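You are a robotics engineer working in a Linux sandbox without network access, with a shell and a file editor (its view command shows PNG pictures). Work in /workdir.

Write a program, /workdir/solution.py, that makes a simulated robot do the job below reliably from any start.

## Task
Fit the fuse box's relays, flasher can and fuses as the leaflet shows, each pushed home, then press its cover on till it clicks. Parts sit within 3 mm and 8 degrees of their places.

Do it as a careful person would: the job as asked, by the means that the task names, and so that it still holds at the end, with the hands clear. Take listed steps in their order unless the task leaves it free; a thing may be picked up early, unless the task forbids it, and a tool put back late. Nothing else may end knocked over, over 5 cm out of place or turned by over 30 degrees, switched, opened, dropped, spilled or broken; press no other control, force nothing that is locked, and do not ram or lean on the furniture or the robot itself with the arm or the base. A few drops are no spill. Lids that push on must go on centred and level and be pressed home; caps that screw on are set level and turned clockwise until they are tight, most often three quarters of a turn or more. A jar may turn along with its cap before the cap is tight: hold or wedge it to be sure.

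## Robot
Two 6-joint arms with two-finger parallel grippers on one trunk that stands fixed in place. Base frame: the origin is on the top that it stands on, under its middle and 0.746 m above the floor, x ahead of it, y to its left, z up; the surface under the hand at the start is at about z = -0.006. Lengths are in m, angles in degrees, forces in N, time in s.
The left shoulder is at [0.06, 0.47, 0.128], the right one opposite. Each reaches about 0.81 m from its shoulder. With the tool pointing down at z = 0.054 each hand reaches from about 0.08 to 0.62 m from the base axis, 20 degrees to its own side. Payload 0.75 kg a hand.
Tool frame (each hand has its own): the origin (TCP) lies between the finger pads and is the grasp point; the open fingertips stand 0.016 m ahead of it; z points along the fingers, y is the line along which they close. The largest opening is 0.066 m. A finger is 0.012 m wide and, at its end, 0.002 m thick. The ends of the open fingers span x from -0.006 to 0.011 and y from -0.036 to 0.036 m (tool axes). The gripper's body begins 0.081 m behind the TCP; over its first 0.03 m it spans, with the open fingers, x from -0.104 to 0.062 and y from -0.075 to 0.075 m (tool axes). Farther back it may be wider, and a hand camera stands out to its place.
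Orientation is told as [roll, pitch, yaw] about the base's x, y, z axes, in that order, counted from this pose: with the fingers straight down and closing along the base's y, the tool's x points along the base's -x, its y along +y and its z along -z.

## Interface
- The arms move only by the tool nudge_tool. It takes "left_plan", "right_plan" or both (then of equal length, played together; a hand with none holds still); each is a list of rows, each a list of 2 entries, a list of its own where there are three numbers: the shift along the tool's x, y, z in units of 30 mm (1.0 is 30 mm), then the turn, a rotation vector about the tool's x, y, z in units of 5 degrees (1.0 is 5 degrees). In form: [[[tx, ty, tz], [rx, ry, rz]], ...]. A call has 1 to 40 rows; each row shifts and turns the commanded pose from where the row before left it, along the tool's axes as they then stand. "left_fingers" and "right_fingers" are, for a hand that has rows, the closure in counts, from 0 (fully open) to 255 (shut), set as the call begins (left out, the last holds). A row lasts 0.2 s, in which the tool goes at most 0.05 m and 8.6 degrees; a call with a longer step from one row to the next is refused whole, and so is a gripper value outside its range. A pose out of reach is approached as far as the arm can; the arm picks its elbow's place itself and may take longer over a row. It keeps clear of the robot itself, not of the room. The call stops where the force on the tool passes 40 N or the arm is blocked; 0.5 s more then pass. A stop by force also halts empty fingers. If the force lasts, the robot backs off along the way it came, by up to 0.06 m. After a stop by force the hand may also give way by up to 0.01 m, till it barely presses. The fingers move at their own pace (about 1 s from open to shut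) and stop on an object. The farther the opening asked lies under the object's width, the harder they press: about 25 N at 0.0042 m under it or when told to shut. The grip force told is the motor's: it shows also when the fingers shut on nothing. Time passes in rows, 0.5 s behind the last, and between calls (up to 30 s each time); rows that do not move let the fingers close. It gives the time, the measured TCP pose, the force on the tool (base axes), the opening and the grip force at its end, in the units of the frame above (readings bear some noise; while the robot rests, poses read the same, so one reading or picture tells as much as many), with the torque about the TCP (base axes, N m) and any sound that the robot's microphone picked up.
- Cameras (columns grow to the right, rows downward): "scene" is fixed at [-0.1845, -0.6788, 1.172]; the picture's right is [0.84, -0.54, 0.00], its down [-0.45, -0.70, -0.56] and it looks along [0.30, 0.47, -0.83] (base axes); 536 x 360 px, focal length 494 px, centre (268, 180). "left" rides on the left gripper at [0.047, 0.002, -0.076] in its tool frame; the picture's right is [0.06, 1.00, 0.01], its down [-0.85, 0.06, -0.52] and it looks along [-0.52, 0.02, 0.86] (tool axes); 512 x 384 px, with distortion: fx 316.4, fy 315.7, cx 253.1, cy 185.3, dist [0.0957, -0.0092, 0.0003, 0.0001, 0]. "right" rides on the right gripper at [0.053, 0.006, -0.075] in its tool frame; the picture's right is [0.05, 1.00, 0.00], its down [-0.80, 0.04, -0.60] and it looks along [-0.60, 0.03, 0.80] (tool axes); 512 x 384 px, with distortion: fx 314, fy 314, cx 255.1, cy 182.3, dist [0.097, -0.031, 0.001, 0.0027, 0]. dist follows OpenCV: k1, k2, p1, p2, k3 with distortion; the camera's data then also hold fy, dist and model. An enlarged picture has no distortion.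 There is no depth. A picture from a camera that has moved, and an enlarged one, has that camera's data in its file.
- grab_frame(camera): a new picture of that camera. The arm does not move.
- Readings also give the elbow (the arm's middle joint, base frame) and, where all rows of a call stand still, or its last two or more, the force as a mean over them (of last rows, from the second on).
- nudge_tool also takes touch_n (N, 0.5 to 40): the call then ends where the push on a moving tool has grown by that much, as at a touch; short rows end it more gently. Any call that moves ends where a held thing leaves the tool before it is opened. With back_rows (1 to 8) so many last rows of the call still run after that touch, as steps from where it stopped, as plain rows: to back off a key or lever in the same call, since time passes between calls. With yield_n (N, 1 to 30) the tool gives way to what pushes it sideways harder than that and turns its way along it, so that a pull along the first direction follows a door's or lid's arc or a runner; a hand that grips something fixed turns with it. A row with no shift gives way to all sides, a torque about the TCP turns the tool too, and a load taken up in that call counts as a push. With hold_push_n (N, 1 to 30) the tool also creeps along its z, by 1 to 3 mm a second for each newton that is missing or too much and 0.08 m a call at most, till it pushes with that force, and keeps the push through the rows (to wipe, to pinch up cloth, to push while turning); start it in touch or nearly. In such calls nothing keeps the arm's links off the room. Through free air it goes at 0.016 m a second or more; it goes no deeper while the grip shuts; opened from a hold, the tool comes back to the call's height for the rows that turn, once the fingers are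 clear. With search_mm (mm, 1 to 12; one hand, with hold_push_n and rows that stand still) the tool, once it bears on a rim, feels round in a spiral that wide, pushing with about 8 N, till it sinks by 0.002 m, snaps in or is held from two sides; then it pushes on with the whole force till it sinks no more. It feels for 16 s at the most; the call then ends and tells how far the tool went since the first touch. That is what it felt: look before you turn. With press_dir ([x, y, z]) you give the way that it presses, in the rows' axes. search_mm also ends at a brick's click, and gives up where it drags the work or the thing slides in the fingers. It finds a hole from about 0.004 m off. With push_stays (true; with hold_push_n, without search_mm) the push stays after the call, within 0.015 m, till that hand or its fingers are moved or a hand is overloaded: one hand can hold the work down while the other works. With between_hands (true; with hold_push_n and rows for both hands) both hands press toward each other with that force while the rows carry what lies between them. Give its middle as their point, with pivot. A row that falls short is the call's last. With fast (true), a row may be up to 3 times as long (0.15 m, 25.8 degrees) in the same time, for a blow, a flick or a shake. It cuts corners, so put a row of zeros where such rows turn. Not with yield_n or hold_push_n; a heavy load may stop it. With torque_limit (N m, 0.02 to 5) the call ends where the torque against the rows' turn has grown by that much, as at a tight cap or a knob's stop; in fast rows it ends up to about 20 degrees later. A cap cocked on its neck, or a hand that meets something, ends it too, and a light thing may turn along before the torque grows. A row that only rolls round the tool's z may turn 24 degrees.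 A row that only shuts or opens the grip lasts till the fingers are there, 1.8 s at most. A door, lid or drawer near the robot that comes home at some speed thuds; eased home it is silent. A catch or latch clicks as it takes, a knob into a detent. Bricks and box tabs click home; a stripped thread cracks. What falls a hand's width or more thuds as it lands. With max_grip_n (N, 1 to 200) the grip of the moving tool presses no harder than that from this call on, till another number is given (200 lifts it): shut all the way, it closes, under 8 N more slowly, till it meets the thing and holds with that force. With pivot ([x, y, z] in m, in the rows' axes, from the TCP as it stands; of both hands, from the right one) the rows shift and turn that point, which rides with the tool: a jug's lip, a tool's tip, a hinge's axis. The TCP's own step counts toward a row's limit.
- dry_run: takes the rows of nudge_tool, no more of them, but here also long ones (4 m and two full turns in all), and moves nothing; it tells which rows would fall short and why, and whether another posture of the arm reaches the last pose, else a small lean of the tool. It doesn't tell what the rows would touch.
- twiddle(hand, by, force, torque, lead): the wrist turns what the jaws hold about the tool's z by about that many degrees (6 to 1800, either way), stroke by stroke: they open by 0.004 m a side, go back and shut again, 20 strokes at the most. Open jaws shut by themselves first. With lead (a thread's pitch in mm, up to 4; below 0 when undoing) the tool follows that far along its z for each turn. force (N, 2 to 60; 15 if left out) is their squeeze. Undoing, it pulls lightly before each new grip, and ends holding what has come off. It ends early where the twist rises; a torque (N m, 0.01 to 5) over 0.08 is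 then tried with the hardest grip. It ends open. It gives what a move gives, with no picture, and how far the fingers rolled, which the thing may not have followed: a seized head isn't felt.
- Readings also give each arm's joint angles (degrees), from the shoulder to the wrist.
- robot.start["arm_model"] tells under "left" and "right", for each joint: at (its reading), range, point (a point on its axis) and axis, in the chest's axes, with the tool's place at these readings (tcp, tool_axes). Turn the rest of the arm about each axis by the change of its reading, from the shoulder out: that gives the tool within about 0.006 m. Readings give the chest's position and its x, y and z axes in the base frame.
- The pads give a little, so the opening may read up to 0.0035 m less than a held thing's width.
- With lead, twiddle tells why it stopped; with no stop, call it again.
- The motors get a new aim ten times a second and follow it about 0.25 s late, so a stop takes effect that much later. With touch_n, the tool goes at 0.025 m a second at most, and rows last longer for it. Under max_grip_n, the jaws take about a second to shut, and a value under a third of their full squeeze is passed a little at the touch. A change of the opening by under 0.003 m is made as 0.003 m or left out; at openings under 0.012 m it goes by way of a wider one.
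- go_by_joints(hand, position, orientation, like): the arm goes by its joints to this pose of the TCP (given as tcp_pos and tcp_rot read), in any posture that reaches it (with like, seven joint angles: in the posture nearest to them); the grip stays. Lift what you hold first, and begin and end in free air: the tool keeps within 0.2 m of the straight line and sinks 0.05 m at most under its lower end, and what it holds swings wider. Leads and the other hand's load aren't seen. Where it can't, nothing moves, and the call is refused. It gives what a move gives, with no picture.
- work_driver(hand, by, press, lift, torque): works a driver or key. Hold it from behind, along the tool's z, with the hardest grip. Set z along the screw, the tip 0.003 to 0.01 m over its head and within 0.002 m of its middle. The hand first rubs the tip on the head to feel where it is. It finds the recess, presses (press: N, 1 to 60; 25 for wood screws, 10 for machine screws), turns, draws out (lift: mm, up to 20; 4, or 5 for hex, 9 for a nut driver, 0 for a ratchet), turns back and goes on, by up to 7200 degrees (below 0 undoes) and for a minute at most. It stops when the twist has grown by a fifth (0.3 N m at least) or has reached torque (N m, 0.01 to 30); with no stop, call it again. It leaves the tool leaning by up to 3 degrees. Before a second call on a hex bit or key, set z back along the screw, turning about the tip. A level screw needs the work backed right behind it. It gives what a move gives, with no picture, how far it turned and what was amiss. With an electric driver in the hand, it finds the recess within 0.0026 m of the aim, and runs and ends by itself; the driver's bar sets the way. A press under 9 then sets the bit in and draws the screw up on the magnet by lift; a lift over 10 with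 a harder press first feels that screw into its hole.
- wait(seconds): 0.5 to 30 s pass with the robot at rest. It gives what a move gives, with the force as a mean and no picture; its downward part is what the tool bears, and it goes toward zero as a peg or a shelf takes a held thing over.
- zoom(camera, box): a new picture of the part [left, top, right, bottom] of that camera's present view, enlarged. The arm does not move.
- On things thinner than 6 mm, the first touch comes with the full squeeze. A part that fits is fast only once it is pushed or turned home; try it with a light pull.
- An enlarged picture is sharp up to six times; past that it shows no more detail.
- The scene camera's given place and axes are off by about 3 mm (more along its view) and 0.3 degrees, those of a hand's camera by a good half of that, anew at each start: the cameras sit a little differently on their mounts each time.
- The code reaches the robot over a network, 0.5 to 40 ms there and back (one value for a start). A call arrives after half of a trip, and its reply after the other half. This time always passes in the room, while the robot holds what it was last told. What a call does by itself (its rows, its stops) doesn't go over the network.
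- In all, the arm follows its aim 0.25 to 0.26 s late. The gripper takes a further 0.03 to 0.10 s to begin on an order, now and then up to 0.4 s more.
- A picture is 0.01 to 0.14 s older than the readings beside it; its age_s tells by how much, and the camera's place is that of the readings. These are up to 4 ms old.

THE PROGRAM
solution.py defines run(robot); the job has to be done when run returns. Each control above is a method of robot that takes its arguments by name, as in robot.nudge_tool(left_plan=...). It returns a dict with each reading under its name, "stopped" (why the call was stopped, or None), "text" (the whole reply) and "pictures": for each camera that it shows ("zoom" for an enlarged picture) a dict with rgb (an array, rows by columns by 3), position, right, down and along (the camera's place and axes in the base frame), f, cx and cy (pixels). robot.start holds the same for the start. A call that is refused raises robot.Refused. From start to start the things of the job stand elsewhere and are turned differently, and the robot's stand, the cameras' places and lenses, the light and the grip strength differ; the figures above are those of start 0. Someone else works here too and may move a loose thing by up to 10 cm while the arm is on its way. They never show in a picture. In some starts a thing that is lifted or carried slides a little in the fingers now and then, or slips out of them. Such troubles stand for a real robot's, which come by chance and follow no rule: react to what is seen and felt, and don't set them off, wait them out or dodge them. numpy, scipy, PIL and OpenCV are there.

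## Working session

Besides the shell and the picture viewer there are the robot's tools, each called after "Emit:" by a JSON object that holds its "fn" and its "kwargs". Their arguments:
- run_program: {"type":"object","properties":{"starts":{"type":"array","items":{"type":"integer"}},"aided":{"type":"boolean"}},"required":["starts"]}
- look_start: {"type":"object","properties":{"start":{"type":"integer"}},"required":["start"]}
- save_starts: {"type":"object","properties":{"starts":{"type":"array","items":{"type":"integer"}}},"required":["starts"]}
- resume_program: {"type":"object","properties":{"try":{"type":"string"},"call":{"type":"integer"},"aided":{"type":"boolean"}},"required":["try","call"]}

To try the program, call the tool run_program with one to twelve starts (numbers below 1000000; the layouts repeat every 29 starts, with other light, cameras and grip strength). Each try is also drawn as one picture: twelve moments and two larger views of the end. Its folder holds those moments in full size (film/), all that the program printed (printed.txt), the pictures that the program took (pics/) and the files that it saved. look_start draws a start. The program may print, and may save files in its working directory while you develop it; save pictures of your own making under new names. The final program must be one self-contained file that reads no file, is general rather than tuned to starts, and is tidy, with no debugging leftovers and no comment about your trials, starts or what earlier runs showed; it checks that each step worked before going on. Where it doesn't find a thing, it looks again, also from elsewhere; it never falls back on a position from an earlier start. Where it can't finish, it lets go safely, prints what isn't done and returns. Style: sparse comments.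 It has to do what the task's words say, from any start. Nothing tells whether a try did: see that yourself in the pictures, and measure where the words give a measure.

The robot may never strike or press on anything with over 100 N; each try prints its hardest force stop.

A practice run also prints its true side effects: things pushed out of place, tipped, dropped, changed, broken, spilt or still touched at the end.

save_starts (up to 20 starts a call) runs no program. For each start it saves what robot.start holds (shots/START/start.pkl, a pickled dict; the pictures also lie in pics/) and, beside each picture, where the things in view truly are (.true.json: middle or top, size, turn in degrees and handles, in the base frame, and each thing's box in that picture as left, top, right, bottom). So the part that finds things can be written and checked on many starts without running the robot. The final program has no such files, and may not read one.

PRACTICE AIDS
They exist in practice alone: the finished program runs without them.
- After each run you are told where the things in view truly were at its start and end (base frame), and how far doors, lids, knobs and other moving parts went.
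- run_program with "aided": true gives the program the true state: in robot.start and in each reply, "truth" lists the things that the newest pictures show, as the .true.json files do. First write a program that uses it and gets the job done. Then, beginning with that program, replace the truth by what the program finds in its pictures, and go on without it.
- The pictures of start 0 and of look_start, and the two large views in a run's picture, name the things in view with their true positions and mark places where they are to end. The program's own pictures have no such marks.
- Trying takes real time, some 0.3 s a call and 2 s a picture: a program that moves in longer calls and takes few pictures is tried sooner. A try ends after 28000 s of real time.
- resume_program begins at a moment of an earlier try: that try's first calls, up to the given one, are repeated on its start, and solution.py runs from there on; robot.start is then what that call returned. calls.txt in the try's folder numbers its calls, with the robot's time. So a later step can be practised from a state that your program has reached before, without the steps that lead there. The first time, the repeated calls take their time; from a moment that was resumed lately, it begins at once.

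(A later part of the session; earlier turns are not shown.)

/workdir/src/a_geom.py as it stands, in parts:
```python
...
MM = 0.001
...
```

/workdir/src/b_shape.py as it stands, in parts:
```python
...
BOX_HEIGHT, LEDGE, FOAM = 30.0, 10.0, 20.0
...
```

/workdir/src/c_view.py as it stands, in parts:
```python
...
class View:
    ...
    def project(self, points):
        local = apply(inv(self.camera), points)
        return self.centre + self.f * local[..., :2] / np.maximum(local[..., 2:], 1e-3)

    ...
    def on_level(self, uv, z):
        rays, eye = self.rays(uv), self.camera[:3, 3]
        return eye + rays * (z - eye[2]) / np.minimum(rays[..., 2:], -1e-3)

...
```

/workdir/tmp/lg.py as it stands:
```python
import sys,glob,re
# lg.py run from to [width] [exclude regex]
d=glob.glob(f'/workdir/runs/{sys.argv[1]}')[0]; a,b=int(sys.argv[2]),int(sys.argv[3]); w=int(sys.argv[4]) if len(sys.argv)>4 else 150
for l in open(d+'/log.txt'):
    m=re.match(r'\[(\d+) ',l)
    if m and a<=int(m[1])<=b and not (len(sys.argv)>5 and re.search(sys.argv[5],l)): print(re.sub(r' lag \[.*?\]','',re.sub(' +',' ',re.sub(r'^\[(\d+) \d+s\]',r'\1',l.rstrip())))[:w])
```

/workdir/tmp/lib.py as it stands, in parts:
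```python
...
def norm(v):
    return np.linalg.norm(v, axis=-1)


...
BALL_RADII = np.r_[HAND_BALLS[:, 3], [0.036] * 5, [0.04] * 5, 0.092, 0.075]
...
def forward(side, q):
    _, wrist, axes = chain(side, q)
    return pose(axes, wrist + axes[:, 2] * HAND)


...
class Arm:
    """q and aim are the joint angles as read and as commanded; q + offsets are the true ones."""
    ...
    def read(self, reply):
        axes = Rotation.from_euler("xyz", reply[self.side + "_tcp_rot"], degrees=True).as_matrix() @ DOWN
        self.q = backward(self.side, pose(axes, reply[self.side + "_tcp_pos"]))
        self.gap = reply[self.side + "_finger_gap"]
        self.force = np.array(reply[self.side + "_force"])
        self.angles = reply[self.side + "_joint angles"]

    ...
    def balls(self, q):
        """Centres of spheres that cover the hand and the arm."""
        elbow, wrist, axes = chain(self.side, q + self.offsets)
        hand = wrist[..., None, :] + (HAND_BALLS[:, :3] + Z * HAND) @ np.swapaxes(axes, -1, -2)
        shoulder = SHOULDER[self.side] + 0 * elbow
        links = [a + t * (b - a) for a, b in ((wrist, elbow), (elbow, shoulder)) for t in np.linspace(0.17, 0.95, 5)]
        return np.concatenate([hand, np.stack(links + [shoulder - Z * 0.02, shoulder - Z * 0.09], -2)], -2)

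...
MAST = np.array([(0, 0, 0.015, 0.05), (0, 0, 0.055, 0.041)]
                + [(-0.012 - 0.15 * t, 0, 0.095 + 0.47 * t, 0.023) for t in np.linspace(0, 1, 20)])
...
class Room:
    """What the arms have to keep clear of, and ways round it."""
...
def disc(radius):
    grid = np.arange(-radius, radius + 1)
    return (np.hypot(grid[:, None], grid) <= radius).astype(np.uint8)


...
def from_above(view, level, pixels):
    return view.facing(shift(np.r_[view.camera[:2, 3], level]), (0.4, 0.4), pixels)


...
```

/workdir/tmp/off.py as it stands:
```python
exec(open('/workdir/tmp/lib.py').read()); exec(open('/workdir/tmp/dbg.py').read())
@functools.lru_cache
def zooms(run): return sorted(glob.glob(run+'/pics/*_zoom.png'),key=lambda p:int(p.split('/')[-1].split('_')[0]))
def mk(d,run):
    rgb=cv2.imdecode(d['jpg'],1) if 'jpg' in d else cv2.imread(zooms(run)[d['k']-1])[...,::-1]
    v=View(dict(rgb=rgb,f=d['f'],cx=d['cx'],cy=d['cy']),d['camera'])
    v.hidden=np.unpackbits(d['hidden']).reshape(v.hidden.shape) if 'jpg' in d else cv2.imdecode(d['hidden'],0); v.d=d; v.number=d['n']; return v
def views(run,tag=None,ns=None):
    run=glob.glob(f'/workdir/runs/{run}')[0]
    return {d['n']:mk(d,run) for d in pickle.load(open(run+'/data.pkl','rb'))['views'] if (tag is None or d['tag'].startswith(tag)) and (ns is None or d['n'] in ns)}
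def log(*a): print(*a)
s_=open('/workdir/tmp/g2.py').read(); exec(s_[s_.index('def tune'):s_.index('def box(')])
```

```bash
cd /workdir && for s in 32 34 43 96 48; do grep -B7 "isn't where it lay\|get round" runs/021_start$s/log.txt | grep " plan \| pre \|SETB\|  in " | sed -E 's/  */ /g; s/\{.*//; s/lag.*//; s/ [0-9]+s\]/]/' | cut -c1-110 | sed "s/^/$s /"; done
```

```text
32 [113] plan right side 1.2191 0.0 [1. 0. 0.] [0. 0. 1.] [ 40.84 -196.31 9.54] 
32 [115] v051 115 pre 0.86 0.74 [ 9.7 -6.1 0.6 0.2 -0.4 -0.7] 0.6
32 [117] v052 117 pre 0.10 0.06 [0.1 1.7 0. 0.7 0.7 1.3] -0.2
32 [117] SETBACK the relay isn't where it lay
34 [287] plan right side 1.2 0.0 [1. 0. 0.] [0. 0. 1.] [ 413.59 -219.82 3.09] 
34 [289] v164 289 pre 0.79 0.69 [-0.7 0.1 -2.1 1. 0. 0.1] -2.2
34 [291] v165 291 pre 0.16 0.15 [-0.5 0.1 0.2 1.1 -0.3 0.8] -0.2
34 [291] SETBACK the relay isn't where it lay
34 [565] plan left side 1.2 0.0 [1. 0. 0.] [0. 0. 1.] [377.22 152.2 -6.86] 
34 [568] v235 568 pre 0.77 0.84 [ 1.9 -2.2 -2.8 0.7 0.1 0.1] -2.6
34 [570] v236 570 pre 0.77 0.89 [-0.2 -0.4 -1.3 0.3 0.2 0. ] -1.2
34 [572] in left err [ 4.73 -3.2 19.13 -1.08 -0.94 -0.45] F [-6.9 6.7 35.1] 
34 [574] in left err [ 5.1 -5.43 19.33 -1.6 -1.44 -0.58] F [-5.1 4.8 31.1] 
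34 [574] SETBACK the fingers don't get round the fuse
34 [623] SETBACK the fuse slid in the fingers
34 [630] in right err [-0.01 2.06 3.31 0.22 0.08 -0.06] F [-1.6 -2. 13.7] 
34 [633] plan right head 0.799 0.0 [-0. -0.21 -0.98] [ 0. 0.98 -0.21] [ 130. -200. 4.35] 
34 [635] v250 635 pre 0.38 0.13 [-5. -7.9 -8.6 -1.7 -0.8 -0.3] -8.8
34 [635] SETBACK the fuse isn't where it lay
34 [849] plan left side 1.2 0.0 [1. 0. 0.] [0. 0. 1.] [378.99 150.42 -8.31] 
34 [852] v301 852 pre 0.74 0.82 [ 5.5 -1.7 -1.3 -0.3 0.1 2.1] -2.5
34 [854] v302 854 pre 0.77 0.88 [-0.1 -0.8 -1.3 0.3 0.8 -0.3] -1.5
34 [856] in left err [ 3.64 -2.83 19.01 -1.17 -0.95 -0.64] F [-5.9 7.1 32.3] 
34 [858] in left err [ 4.19 -5.49 18.82 -1.54 -1.28 -0.85] F [-6.1 6. 30.6] 
34 [858] SETBACK the fingers don't get round the fuse
34 [992] plan right head 0.7718 0.0 [ 0. 0. -1.] [-0. -1. 0.] [ 130. -200. 4.35] 
34 [994] v333 994 pre 0.49 0.03 [-1.8 1.9 -3.7 -0.3 0.2 -1.2] -3.8
34 [994] SETBACK the fuse isn't where it lay
43 [347] plan left side 7.967 4.0908 [ 0.9 -0.09 0.42] [ 0.42 0. -0.91] [530.34 10.15 1.69] 
43 [349] v114 349 pre 0.30 0.00 [ 0.5 -0.4 1.1 -0.1 -0. 0.5] 1.2
43 [349] SETBACK the fuse isn't where it lay
43 [406] plan left side 7.8266 4.2082 [ 0.9 -0.09 0.42] [ 0.42 -0. -0.91] [530.68 9.67 1.8 ] 
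43 [409] v128 409 pre 0.78 0.00 [-6.7 4.9 8. -0.7 -1.1 0.5] 8.1
43 [411] v129 411 pre 0.53 0.50 [ 5. -2.8 -9.3 -2.2 -1.5 -0.9] -1.4
43 [413] in left err [ 7.28 -0.36 15.94 -1.64 -1.31 1.17] F [ 1.9 1.3 11.2] 
43 [415] in left err [ 5.22 -0.98 13.71 -1.07 -0.72 0.89] F [-0.9 3. 13.1] 
43 [415] SETBACK the fingers don't get round the fuse
43 [618] plan left side 9.424 5.2856 [ 0.9 -0.09 0.42] [ 0.42 0. -0.91] [528.96 11.74 0.49] 
43 [621] v172 621 pre 0.37 0.00 [ 2.1 -1.5 1.3 0.2 -0. 0.1] -0.0
43 [621] SETBACK the fuse isn't where it lay
96 [112] plan right side 1.6096 0.0 [ 0.98 -0. 0.21] [-0.21 0. 0.98] [475.67 -88.28 10.13] 
96 [114] v060 114 pre 0.72 0.65 [ 1.3 -2.8 -3.9 -1.6 0.2 0.6] -3.8
96 [116] v061 116 pre 0.08 0.15 [-1. 0.8 0.4 0. -0.9 -1.2] 0.5
96 [116] SETBACK the relay isn't where it lay
48 [823] plan right head 0.0 0.0 [ 0. 0. -1.] [-1. 0. 0.] [ 430.86 -182.13 45.16] 
48 [825] v249 825 pre 0.38 0.00 [-3.5 0. 2.1 -0.5 0.7 -1.1] 0.4
48 [825] SETBACK the cover isn't where it lay
```

```bash
cd /workdir && cat > tmp/mv.py <<'E'
import cv2,numpy as np,sys,glob
cols,w=int(sys.argv[1]),int(sys.argv[2]); I=[]
for a in sys.argv[3:]:
    r,ns=a.split(':')
    for n in ns.split(','): I.append(cv2.resize(cv2.imread(glob.glob(f'/workdir/runs/{r}/v{int(n):03d}.jpg')[0]),(w,w*3//4),interpolation=cv2.INTER_AREA))
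I+=[0*I[0]]*(-len(I)%cols)
cv2.imwrite('/workdir/tmp/m.png',np.vstack([np.hstack(I[k:k+cols]) for k in range(0,len(I),cols)]))
E
python tmp/lg.py 021_start55 330 366 130 'zzz' | grep "plan\|pre\|in \|grip"; grep -A7 "plan.*\[5[23][0-9]\.[0-9]* *[0-9]\{1,2\}\." runs/021_start43/log.txt | tail -9 | sed -E 's/  */ /g; s/\{.*//; s/lag.*//' | cut -c1-130; grep -A4 "plan.*\[3[78][0-9]\.[0-9]* 1[45]" runs/021_start34/log.txt | tail -5 | sed -E 's/  */ /g; s/\{.*//; s/lag.*//' | cut -c1-130; v=$(python tmp/lg.py 021_start55 330 341 130 zzz | grep pre | tail -1 | sed -E 's/.* v([0-9]+) .*/\1/'); python tmp/mv.py 3 480 021_start34:235,236 021_start55:$v 021_start43:114,128,129
```

```text
334 plan left side 2.1957 0.0 [ 0.98 -0. 0.21] [-0.21 0. 0.98] [234.74 130.09 3.32] {('l', 'head'): (0.0, None), ('r', 'head'): (0
336 v123 336 pre 0.78 0.83 [ 0.3 -0.7 -3.1 -2.1 3.5 -1. ] -2.2
338 v124 338 pre 0.77 0.78 [-0.3 0.5 -1.2 -2.6 0.9 0.1] -0.5
340 STOPPED left stopped in row 4 (left hand): the force on the tool passed its limit at 41 N (the readings are from after the sto
340 SETBACK stopped in row 4 (left hand): the force on the tool passed its limit at 41 N (the readings are from after the stop)
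344 plan left side 2.3383 0.1597 [ 1. -0. 0.] [0. 0. 1.] [235.04 129.71 1.15] {('l', 'head'): (0.0, None), ('r', 'head'): (0.7, No
347 v125 347 pre 0.81 0.87 [-1. -6.2 -1.2 -0.2 1. 11.3] -1.6
347 plan left side 3.7244 1.8447 [ 1. -0. 0.] [0. 0. 1.] [234.53 123.37 1.61] {('l', 'head'): (0.0, None), ('r', 'head'): (0.7, No
349 v126 349 pre 0.80 0.87 [-0.7 0. -1.4 -0.1 0.3 -0.1] -1.4
351 v127 351 pre 0.82 0.82 [-0.3 0.6 -1.1 -0.3 0.2 0.2] -1.0
353 STOPPED left stopped in row 4 (left hand): the force on the tool passed its limit at 47 N (the readings are from after the sto
353 SETBACK stopped in row 4 (left hand): the force on the tool passed its limit at 47 N (the readings are from after the stop)
361 plan left length 0.2642 0.0 [1. 0. 0.] [-0. 1. 0.] [234.2 120.16 2.43] {('l', 'head'): (0.0, None), ('r', 'head'): (0.6, None)
363 v130 363 pre 0.67 0.80 [ 0.3 -1.1 -5.4 -0.5 1.2 -0.2] -5.5
365 v131 365 pre 0.52 0.69 [-0. -2.3 -3.8 1. -0.1 0. ] -3.6
[632 920s] v174 632 pre 0.66 0.00 [-1.2 1.1 -2.3 -1.8 -2.5 0.5] -2.4
[632 920s] plan left side 9.1876 4.9085 [ 0.9 -0.09 0.42] [ 0.42 -0. -0.91] [528.96 11.44 1.89] 
[634 921s] v175 634 pre 0.83 0.00 [-4.6 2.8 5.8 -0.2 -0.9 0.3] 5.6
[636 923s] v176 636 pre 0.62 0.68 [ 4. -2. -2.7 1.8 3.7 -0.8] -2.4
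[638 926s] in left err [ 4.53 -0.69 7.84 -1.05 -0.39 1.07] F [ 2.5 -1.5 6.1] 
[639 927s] in left err [ 4.02 0.24 7.52 -0.81 -0.09 1.3 ] F [0. 1. 8.] 
[641 928s] in left err [ 0.99 0.96 4.97 -0.52 0. 0.57] F [ 5.2 -2.6 5.9] 
[642 930s] in left err [ 1.43 0.7 4.59 -0.38 -0.1 0.47] F [-3.6 6.6 5.8] 
[643 930s] in left err [ 3.33 -0.44 2.36 -0.3 -0.15 0.33] F [-2.4 4.8 5.8] 
[849 1147s] plan left side 1.2 0.0 [1. 0. 0.] [0. 0. 1.] [378.99 150.42 -8.31] 
[852 1152s] v301 852 pre 0.74 0.82 [ 5.5 -1.7 -1.3 -0.3 0.1 2.1] -2.5
[854 1153s] v302 854 pre 0.77 0.88 [-0.1 -0.8 -1.3 0.3 0.8 -0.3] -1.5
[856 1156s] in left err [ 3.64 -2.83 19.01 -1.17 -0.95 -0.64] F [-5.9 7.1 32.3] 
[858 1158s] in left err [ 4.19 -5.49 18.82 -1.54 -1.28 -0.85] F [-6.1 6. 30.6] 
```

View /workdir/tmp/m.png

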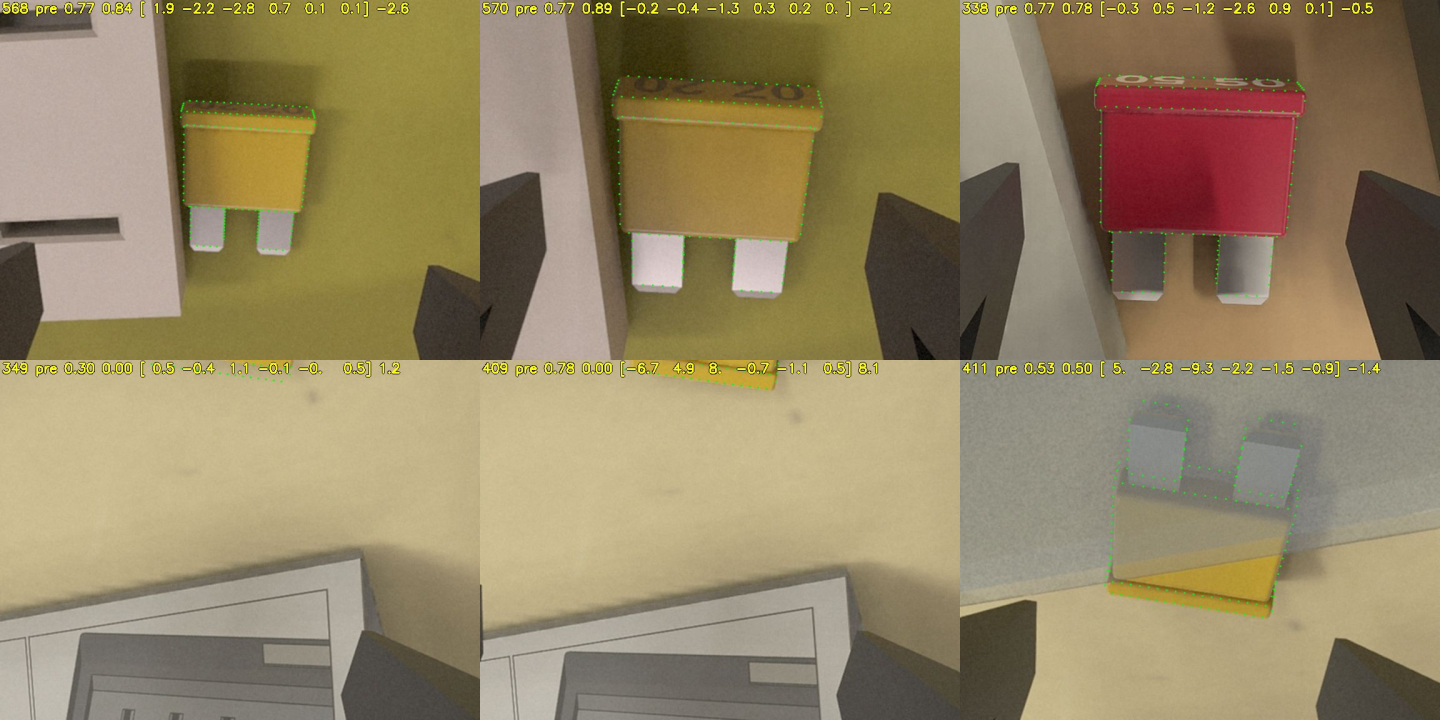

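```bash
cd /workdir && python - <<'E'
exec(open('/workdir/tmp/lib.py').read())
import json,pickle
r=Room()
def f(side,q):
    a=Arm.__new__(Arm); a.side=side; a.offsets=np.zeros(6); q=np.array(q)
    b=a.balls(q); g=norm(b[:,None]-MAST[:,:3])-MAST[:,3]-BALL_RADII[:,None]; k=np.argsort(g.ravel())[:3]
    T=forward(side,q); return [(round(g.ravel()[i]*1000),*map(int,np.unravel_index(i,g.shape))) for i in k],(T[:3,3]*1000).round(),T[:3,1].round(2),T[:3,2].round(2)
print(f('left',[-82.38,28.56,85.89,-9.65,72.47,-26.14])); print(f('right',[89.02,17.89,106.08,0.47,55.58,-130.35]))
import glob; out=[]
for run in glob.glob('/workdir/runs/02*/data.pkl'):
    for m in pickle.load(open(run,'rb'))['moves']:
        if m['options'] and list(m['options'].values())[0]==255: out.append((f(m['side'],m['before']),run.split('/')[-2],m['n']))
for o in sorted(out,key=lambda o:o[0][0][0][0])[:7]: print(o)
T=json.load(open('shots/10/pics/000_scene.true.json')); T=T if isinstance(T,list) else T.get('things',T)
for t in T:
    if 'block' in t['name'] or 'leaf' in t['name'] or t['name'] in('red fuse','white relay','flasher can'): print(t)
E
python tmp/lg.py 021_start46 700 716 130 zzz | grep "plan\|pre\|in \|grip"
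```

```text
([(16, 1, 1), (27, 0, 1), (33, 1, 2)], array([87., 24., 43.]), array([ 0.79,  0.61, -0.08]), array([-0.17,  0.09, -0.98]))
([(1, 1, 1), (11, 3, 2), (11, 3, 3)], array([ 65., -71.,  28.]), array([ 0.63, -0.78, -0.01]), array([-0.01,  0.01, -1.  ]))
(([(3, 2, 1), (14, 2, 0), (14, 4, 1)], array([ 72., -66.,  21.]), array([-0.63,  0.78,  0.01]), array([-0.17, -0.12, -0.98])), '020_start22', 151)
(([(10, 9, 1), (15, 0, 0), (19, 0, 1)], array([81., 29., 12.]), array([-0.64,  0.76, -0.13]), array([-0.04, -0.2 , -0.98])), '021_start46', 718)
(([(17, 9, 1), (28, 0, 0), (32, 9, 2)], array([100.,  15.,   9.]), array([0.08, 1.  , 0.03]), array([-0.09,  0.03, -1.  ])), '021_start48', 568)
(([(18, 9, 1), (26, 12, 6), (27, 13, 6)], array([  36., -136.,    8.]), array([1.  , 0.08, 0.03]), array([ 0.05, -0.25, -0.97])), '021_start46', 547)
(([(23, 3, 1), (25, 1, 1), (30, 1, 0)], array([125.,  12.,  15.]), array([ 0.98,  0.22, -0.  ]), array([ 0.  , -0.02, -1.  ])), '021_start32', 556)
(([(27, 10, 1), (40, 10, 0), (44, 10, 2)], array([ 170., -116.,   22.]), array([-0.42, -0.91,  0.03]), array([ 0.33, -0.19, -0.92])), '020_start10', 310)
(([(27, 1, 1), (31, 3, 1), (31, 1, 0)], array([116., -33.,  13.]), array([ 0.59, -0.81,  0.02]), array([ 0.04,  0.01, -1.  ])), '021_start55', 468)
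{'name': 'red fuse', 'centre': [0.171, -0.057, -0.002], 'size': [0.008, 0.027, 0.031], 'yaw': 17.0, 'tilt': 87, 'foot_top_z': [-0.007, 0.003], 'box': [268, 234, 283, 246]}
{'name': 'white relay', 'centre': [0.154, -0.256, 0.007], 'size': [0.026, 0.026, 0.034], 'yaw': -172.0, 'tilt': 90, 'foot_top_z': [-0.006, 0.02], 'box': [326, 191, 341, 206]}
{'name': 'flasher can', 'centre': [0.505, -0.141, 0.008], 'size': [0.028, 0.028, 0.038], 'yaw': 137.0, 'tilt': 92, 'foot_top_z': [-0.007, 0.022], 'box': [218, 140, 226, 155]}
700 v211 700 pre 0.74 0.70 [ 0.7 -0.5 -5. -0.1 -0.7 -0.1] -4.7
709 plan right length 0.7677 0.0 [ 0.98 -0.21 0. ] [-0.21 -0.98 0. ] [79.39 27.18 3.98] {('l', 'head'): (4.0, 'foot'), ('r', 'head
712 v214 712 pre 0.69 0.71 [ 0.4 0.7 -6.1 0.3 -4.4 0.6] -5.9
714 v215 714 pre 0.73 0.69 [ 1.2 0.4 -4.7 -0.3 -0.8 -0.6] -4.9
716 in right err [-0.51 0.26 2.59 0.05 0.14 0.06] F [ 0.6 -0.4 5.1] gap 0.0409
```

```bash
cd /workdir && cat > tmp/c4.py <<'E'
exec(open('/workdir/tmp/off.py').read())
import re
def find_foam(view, table, scale):
    top = table + FOAM * scale * MM
    plan = from_above(view, top, 1000)
    seen, warmth = plan.hidden == 0, plan.tone[..., 0] - plan.tone[..., 2]
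    usual = np.median(plan.tone[seen & (warmth >= np.percentile(warmth[seen], 60))], axis=0)
    pale = seen & (warmth < 0.55 * (usual[0] - usual[2])) & (plan.tone[..., 0] > usual[0] - 0.15)
    pale = cv2.morphologyEx(cv2.medianBlur(pale.astype(np.uint8), 3), cv2.MORPH_CLOSE, disc(4))
    wide = cv2.dilate(cv2.erode(pale, disc(19)), disc(26)) & cv2.morphologyEx(pale, cv2.MORPH_OPEN, disc(5))
    return plan, [cv2.convexHull(c)[:, 0] for c in cv2.findContours(wide, cv2.RETR_EXTERNAL, cv2.CHAIN_APPROX_SIMPLE)[0] if cv2.contourArea(c) > 1000]
I=[]
for run in sorted(glob.glob('runs/021*')):
    cps=sorted(glob.glob(f'{run}/cp*.pkl'),key=lambda p:int(p.split('cp')[-1][:-4])); S=pickle.load(open(cps[0],'rb'))
    D=[d for d in pickle.load(open(f'{run}/data.pkl','rb'))['views'] if d['tag']=='search' and d['f']<400]
    for d in D[:2]:
        v=mk(d,'/workdir/'+run); t=S['room']['table']; plan,H=find_foam(v,t,S['box']['scale']); im=v.rgb[...,::-1].copy()
        for h in H: cv2.polylines(im,[v.project(plan.on_level(h,t+0.0192)).astype(np.int32)],True,(0,0,255),2)
        I.append(cv2.resize(im[:300],(320,188),interpolation=cv2.INTER_AREA))
I+=[0*I[0]]*(-len(I)%5)
cv2.imwrite('tmp/m.png',np.vstack([np.hstack(I[k:k+5]) for k in range(0,len(I),5)]))
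E
python tmp/c4.py
```

```text
(no output)
```

View /workdir/tmp/m.png

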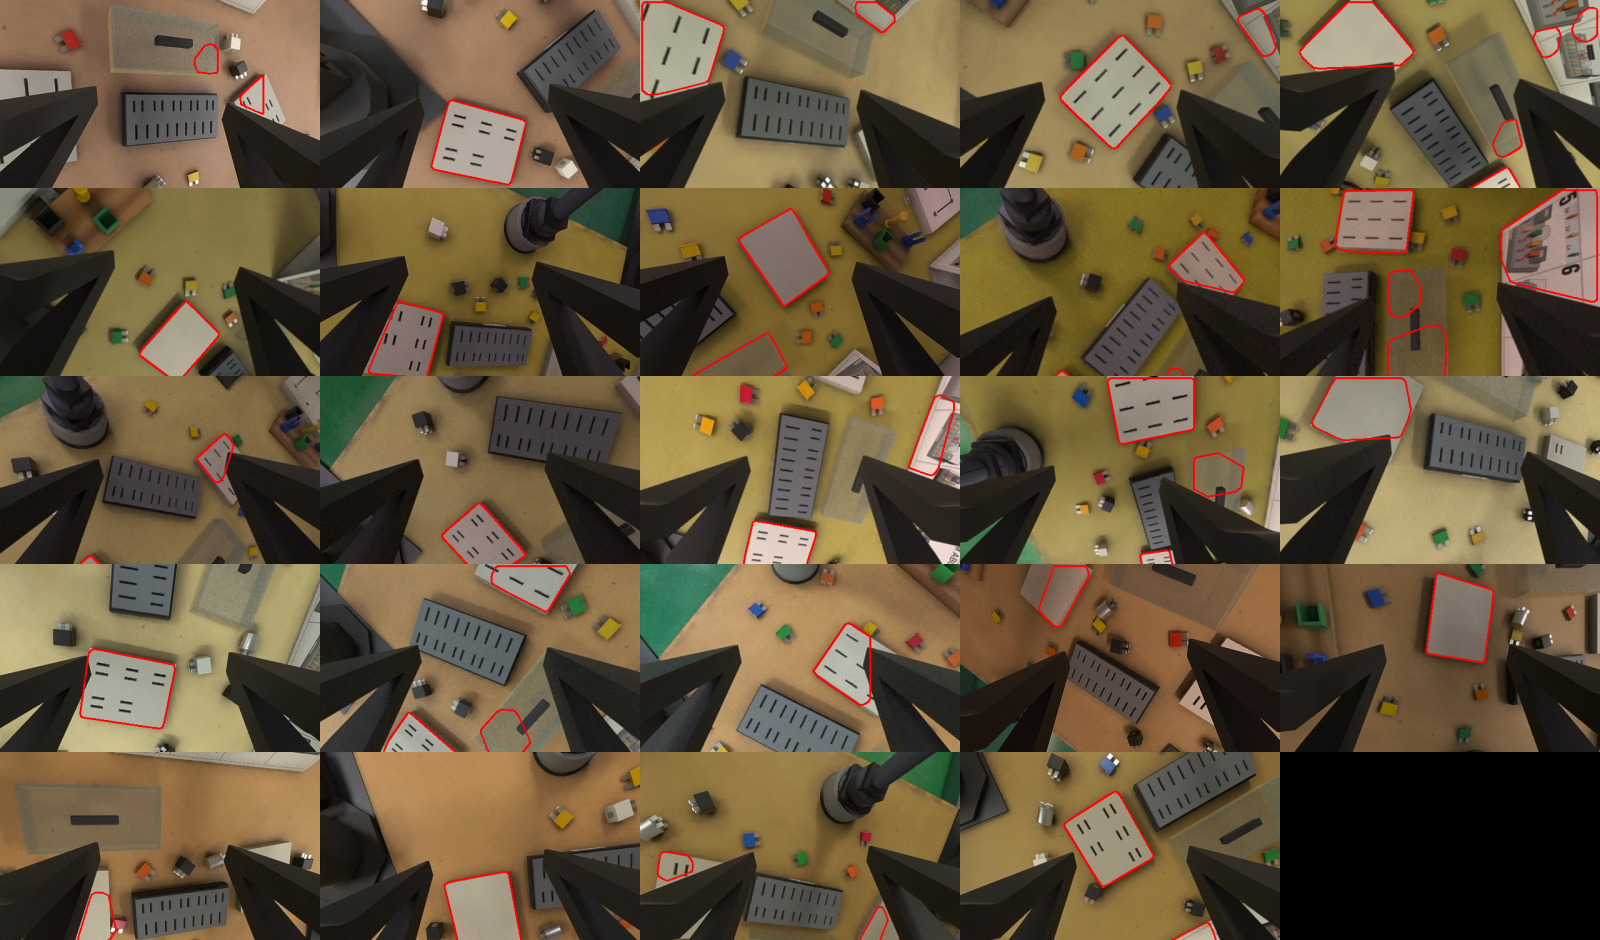

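```bash
cd /workdir && for s in 29 30 31 34 48; do echo "== $s"; awk '/SEAT/{exit} /search \[/{print} /] +id /{ if ($0 ~ /<[a-z ]*(fuse|relay|can) [0-9]>/ && $0 ~ /False [-0-9]/) {k=$4; if (index($0," "k" ")!=0 && $0 ~ "<[a-z ]*"k" [0-9]>") print}} / none /{ if ($0 ~ /<[a-z ]*(fuse|relay|can) [0-9]>/) print}' runs/021_start$s/log.txt | sed -E 's/  */ /g; s/ [0-9]+s\]/]/' | cut -c1-120; awk '/SEAT/{exit} / hue | cover 0/{l=$0} END{print "last:", l}' runs/021_start$s/log.txt | sed -E 's/  */ /g' | cut -c1-130; done; python tmp/lg.py 021_start29 386 416 110 'trim|box 0' | cut -c1-100; grep -h tint runs/021*/log.txt | awk '{printf $4" "}'; grep -h "calib \[" runs/021*/log.txt | sed -E 's/.*worst (\[[^]]*\]).*/\1/' | tr '\n' ' '
```

```text
== 29
[42] search [ 0.28 -0.13] 1 0 {'fuse', 'relay', 'cover', 'can'}
[75] id fuse 0.6561 0.0 0 0.0 0 [1.05 0.58 0.22] True False 1.00 5 <orange fuse 7>
[156] search [ 0.28 -0.13] 1 1 {'fuse'}
last: [172 228s] v093 172 fuse 0.69 [297.41 71.45 17.01] hue 25 0.60 <orange fuse 7>
== 30
[40] search [ 0.23 -0.01] 1 0 {'can', 'cover', 'fuse', 'relay'}
[70] id fuse 0.5786 0.6109 56 0.0 0 [0.3 0.67 0.37] True False 0.07 -4 <green fuse 6>
[70] v037 70 none [416.53 344.89 6.55] <green fuse 9>
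[138] search [ 0.23 -0.01] 1 1 {'fuse'}
last: [169 233s] v083 169 fuse 0.73 [417.64 341.71 2.63] hue 134 0.47 <green fuse 6>
== 31
[40] search [ 0.27 -0.03] 1 0 {'fuse', 'relay', 'can', 'cover'}
[58] id fuse 0.5059 0.6279 36 0.0 0 [0.87 0.53 0.28] True False -0.03 -2 <orange fuse 7>
[149] search [ 0.27 -0.03] 1 1 {'fuse', 'can'}
last: [175 256s] v094 175 can 0.66 [ 254.65 -340.19 6.84] hue 42 0.53 <flasher can 5>
== 34
[40] search [ 0.25 -0.01] 1 0 {'can', 'fuse', 'relay', 'cover'}
[143] search [ 0.25 -0.01] 1 1 {'relay'}
[155] id relay 0.6848 0.4168 33 0.6547 30 [0.28 0.21 0.16] False False -0.01 -7 <black relay 3>
[155] v080 155 none [ 363.47 -268.47 -2.75] <black relay 7>
last: [75 123s] v042 75 can 0.73 [ 121.03 -126.86 3.33] hue 23 0.58 <flasher can 6>
== 48
[40] search [ 0.2 -0.18] 1 0 {'relay', 'fuse', 'can', 'cover'}
[46] v022 46 none [ 130.44 -291.52 3.49] <black relay 9>
[56] id fuse 0.6498 0.3374 56 0.0 0 [1. 0.52 0.15] True False 0.09 -3 <orange fuse 3>
[56] v029 56 none [170.54 -13.4 3.49] <orange fuse 5>
[153] search [ 0.2 -0.18] 1 1 {'relay', 'fuse'}
last: [169 239s] v092 169 fuse 0.79 [175. -15.44 -0.27] hue 28 0.50 <orange fuse 1>
386 v155 386 own 0.69 0.71 [-0.4 -0.1 0.2 0.8 -1.5 0. ] [-0.7 -0.4 1.3 1.9 -1.5 0. ]
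388 low [0. 0.] right err [ 0.33 -0.28 1.95 -0. -0.15 0.13] F [0.2 1.3 2. ] gap 0.0252
389 v157 389 own 0.73 0.73 [ 0. 0. 0.1 0.2 -0.2 -0. ] [-0. -0. 0.3 0.6 -0.1 0. ]
391 lowered [-0.05 0.42 -1.76 -0.71 0.19 0.16] [-1. -1.6 2.8]
392 lowered [-0.05 0.54 -2.36 -0.71 0.19 0.06] [-1. -1.4 6. ]
393 lowered [-0.19 0.54 -4.1 -1. 0.22 0.08] [-2.8 -2.1 6.8]
394 push 13.0 [-0.13 0.43 5.48 -1. 0.22 -0.03] [ 0.7 -0.7 13. ] 0.0252 False
395 push 18.0 [ 0.03 0.43 4.98 -1. 0.32 -0.02] [ 1.9 0.6 16. ] 0.0252 False
396 push 23.0 [ 0.12 0.38 4.26 -1.09 0.32 -0.02] [ 1.2 1.5 18.4] 0.0252 False
397 push 28.0 [ 0.08 0.09 2.76 -1.1 0.23 -0.12] [ 0. 0.7 20.8] 0.0252 False
398 push 33.0 [-0.37 0.05 -0.17 -1.19 0.33 -0.12] [ 1.5 2.5 21.7] 0.0255 False
399 push 38.0 [-0.51 0.01 -5. -1.29 0.44 -0.11] [ 2.2 3. 21.4] 0.0258 False
400 push 39 [ -0.81 0.16 -10.43 -1.39 0.44 -0.01] [ 2.9 2.9 21.7] 0.0258 False
402 NOTE no snap [ -1.26 -0.32 -11.16]
408 in right err [-0.35 -0.59 -0.82 -0.18 0.11 0. ] F [0.4 0.7 2.7] gap 0.0
410 lowered [ 0.08 0.66 -3.79 -0.47 0.43 0.01] [-2.3 -0.7 2.2]
411 push 13.0 [ 0.71 0.71 0.03 -0.27 0.41 -0.1 ] [ 0.7 2.1 15.9] 0.0 False
412 push 18.0 [ 0.72 0.83 0.04 -0.17 0.41 -0.1 ] [ 2. 1.5 18.1] 0.0 False
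413 SOUND snap
413 push 23.0 [ 0.82 0.41 -0.07 -0.27 0.41 -0.1 ] [ 1.7 1.1 21.4] 0.0 True
416 === SEAT 5 fuse checkpoint 416
416 plan left side 1.2669 0.0 [ 1. -0. 0.] [0. 0. 1.] [415.31 44.13 0.31] {('l', 'head'): (0.1, None
2 14 -4 0 -2 6 2 -10 -12 -8 -2 4 4 [0.87 0.89 1.49 1.62] [1.26 1.26 1.72 2.3 ] [1.91 2.36 2.75 2.87] [1.6  1.68 1.76 4.21] [1.59 1.66 1.75 2.01] [1.02 1.03 1.26 1.45] [0.96 0.97 1.17 1.36] [1.24 1.35 1.49 1.67] [0.85 0.89 1.07 1.93] [0.95 1.16 1.65 1.72] [0.83 0.91 1.23 1.3 ] [1.33 1.64 2.38 3.04] 
```

```bash
cd /workdir && ls && wc -l src/*.py
```

```text
build.py
pics
runs
shots
solution.py
src
start0
tmp
   107 src/a_geom.py
   164 src/b_shape.py
   204 src/c_view.py
   232 src/d_arm.py
    85 src/dev.py
    16 src/e1.py
    27 src/e2.py
    19 src/e3.py
    21 src/e4.py
    27 src/e5.py
   123 src/e_room.py
   152 src/f_box.py
   104 src/g_part.py
   101 src/h_leaflet.py
   254 src/i_find.py
   343 src/j_hands.py
   203 src/k_job.py
    72 src/lib0.py
     5 src/t1.py
    60 src/t2.py
    18 src/t3.py
     9 src/t4.py
    13 src/t5.py
    20 src/t6.py
    17 src/t7.py
  2396 total
```

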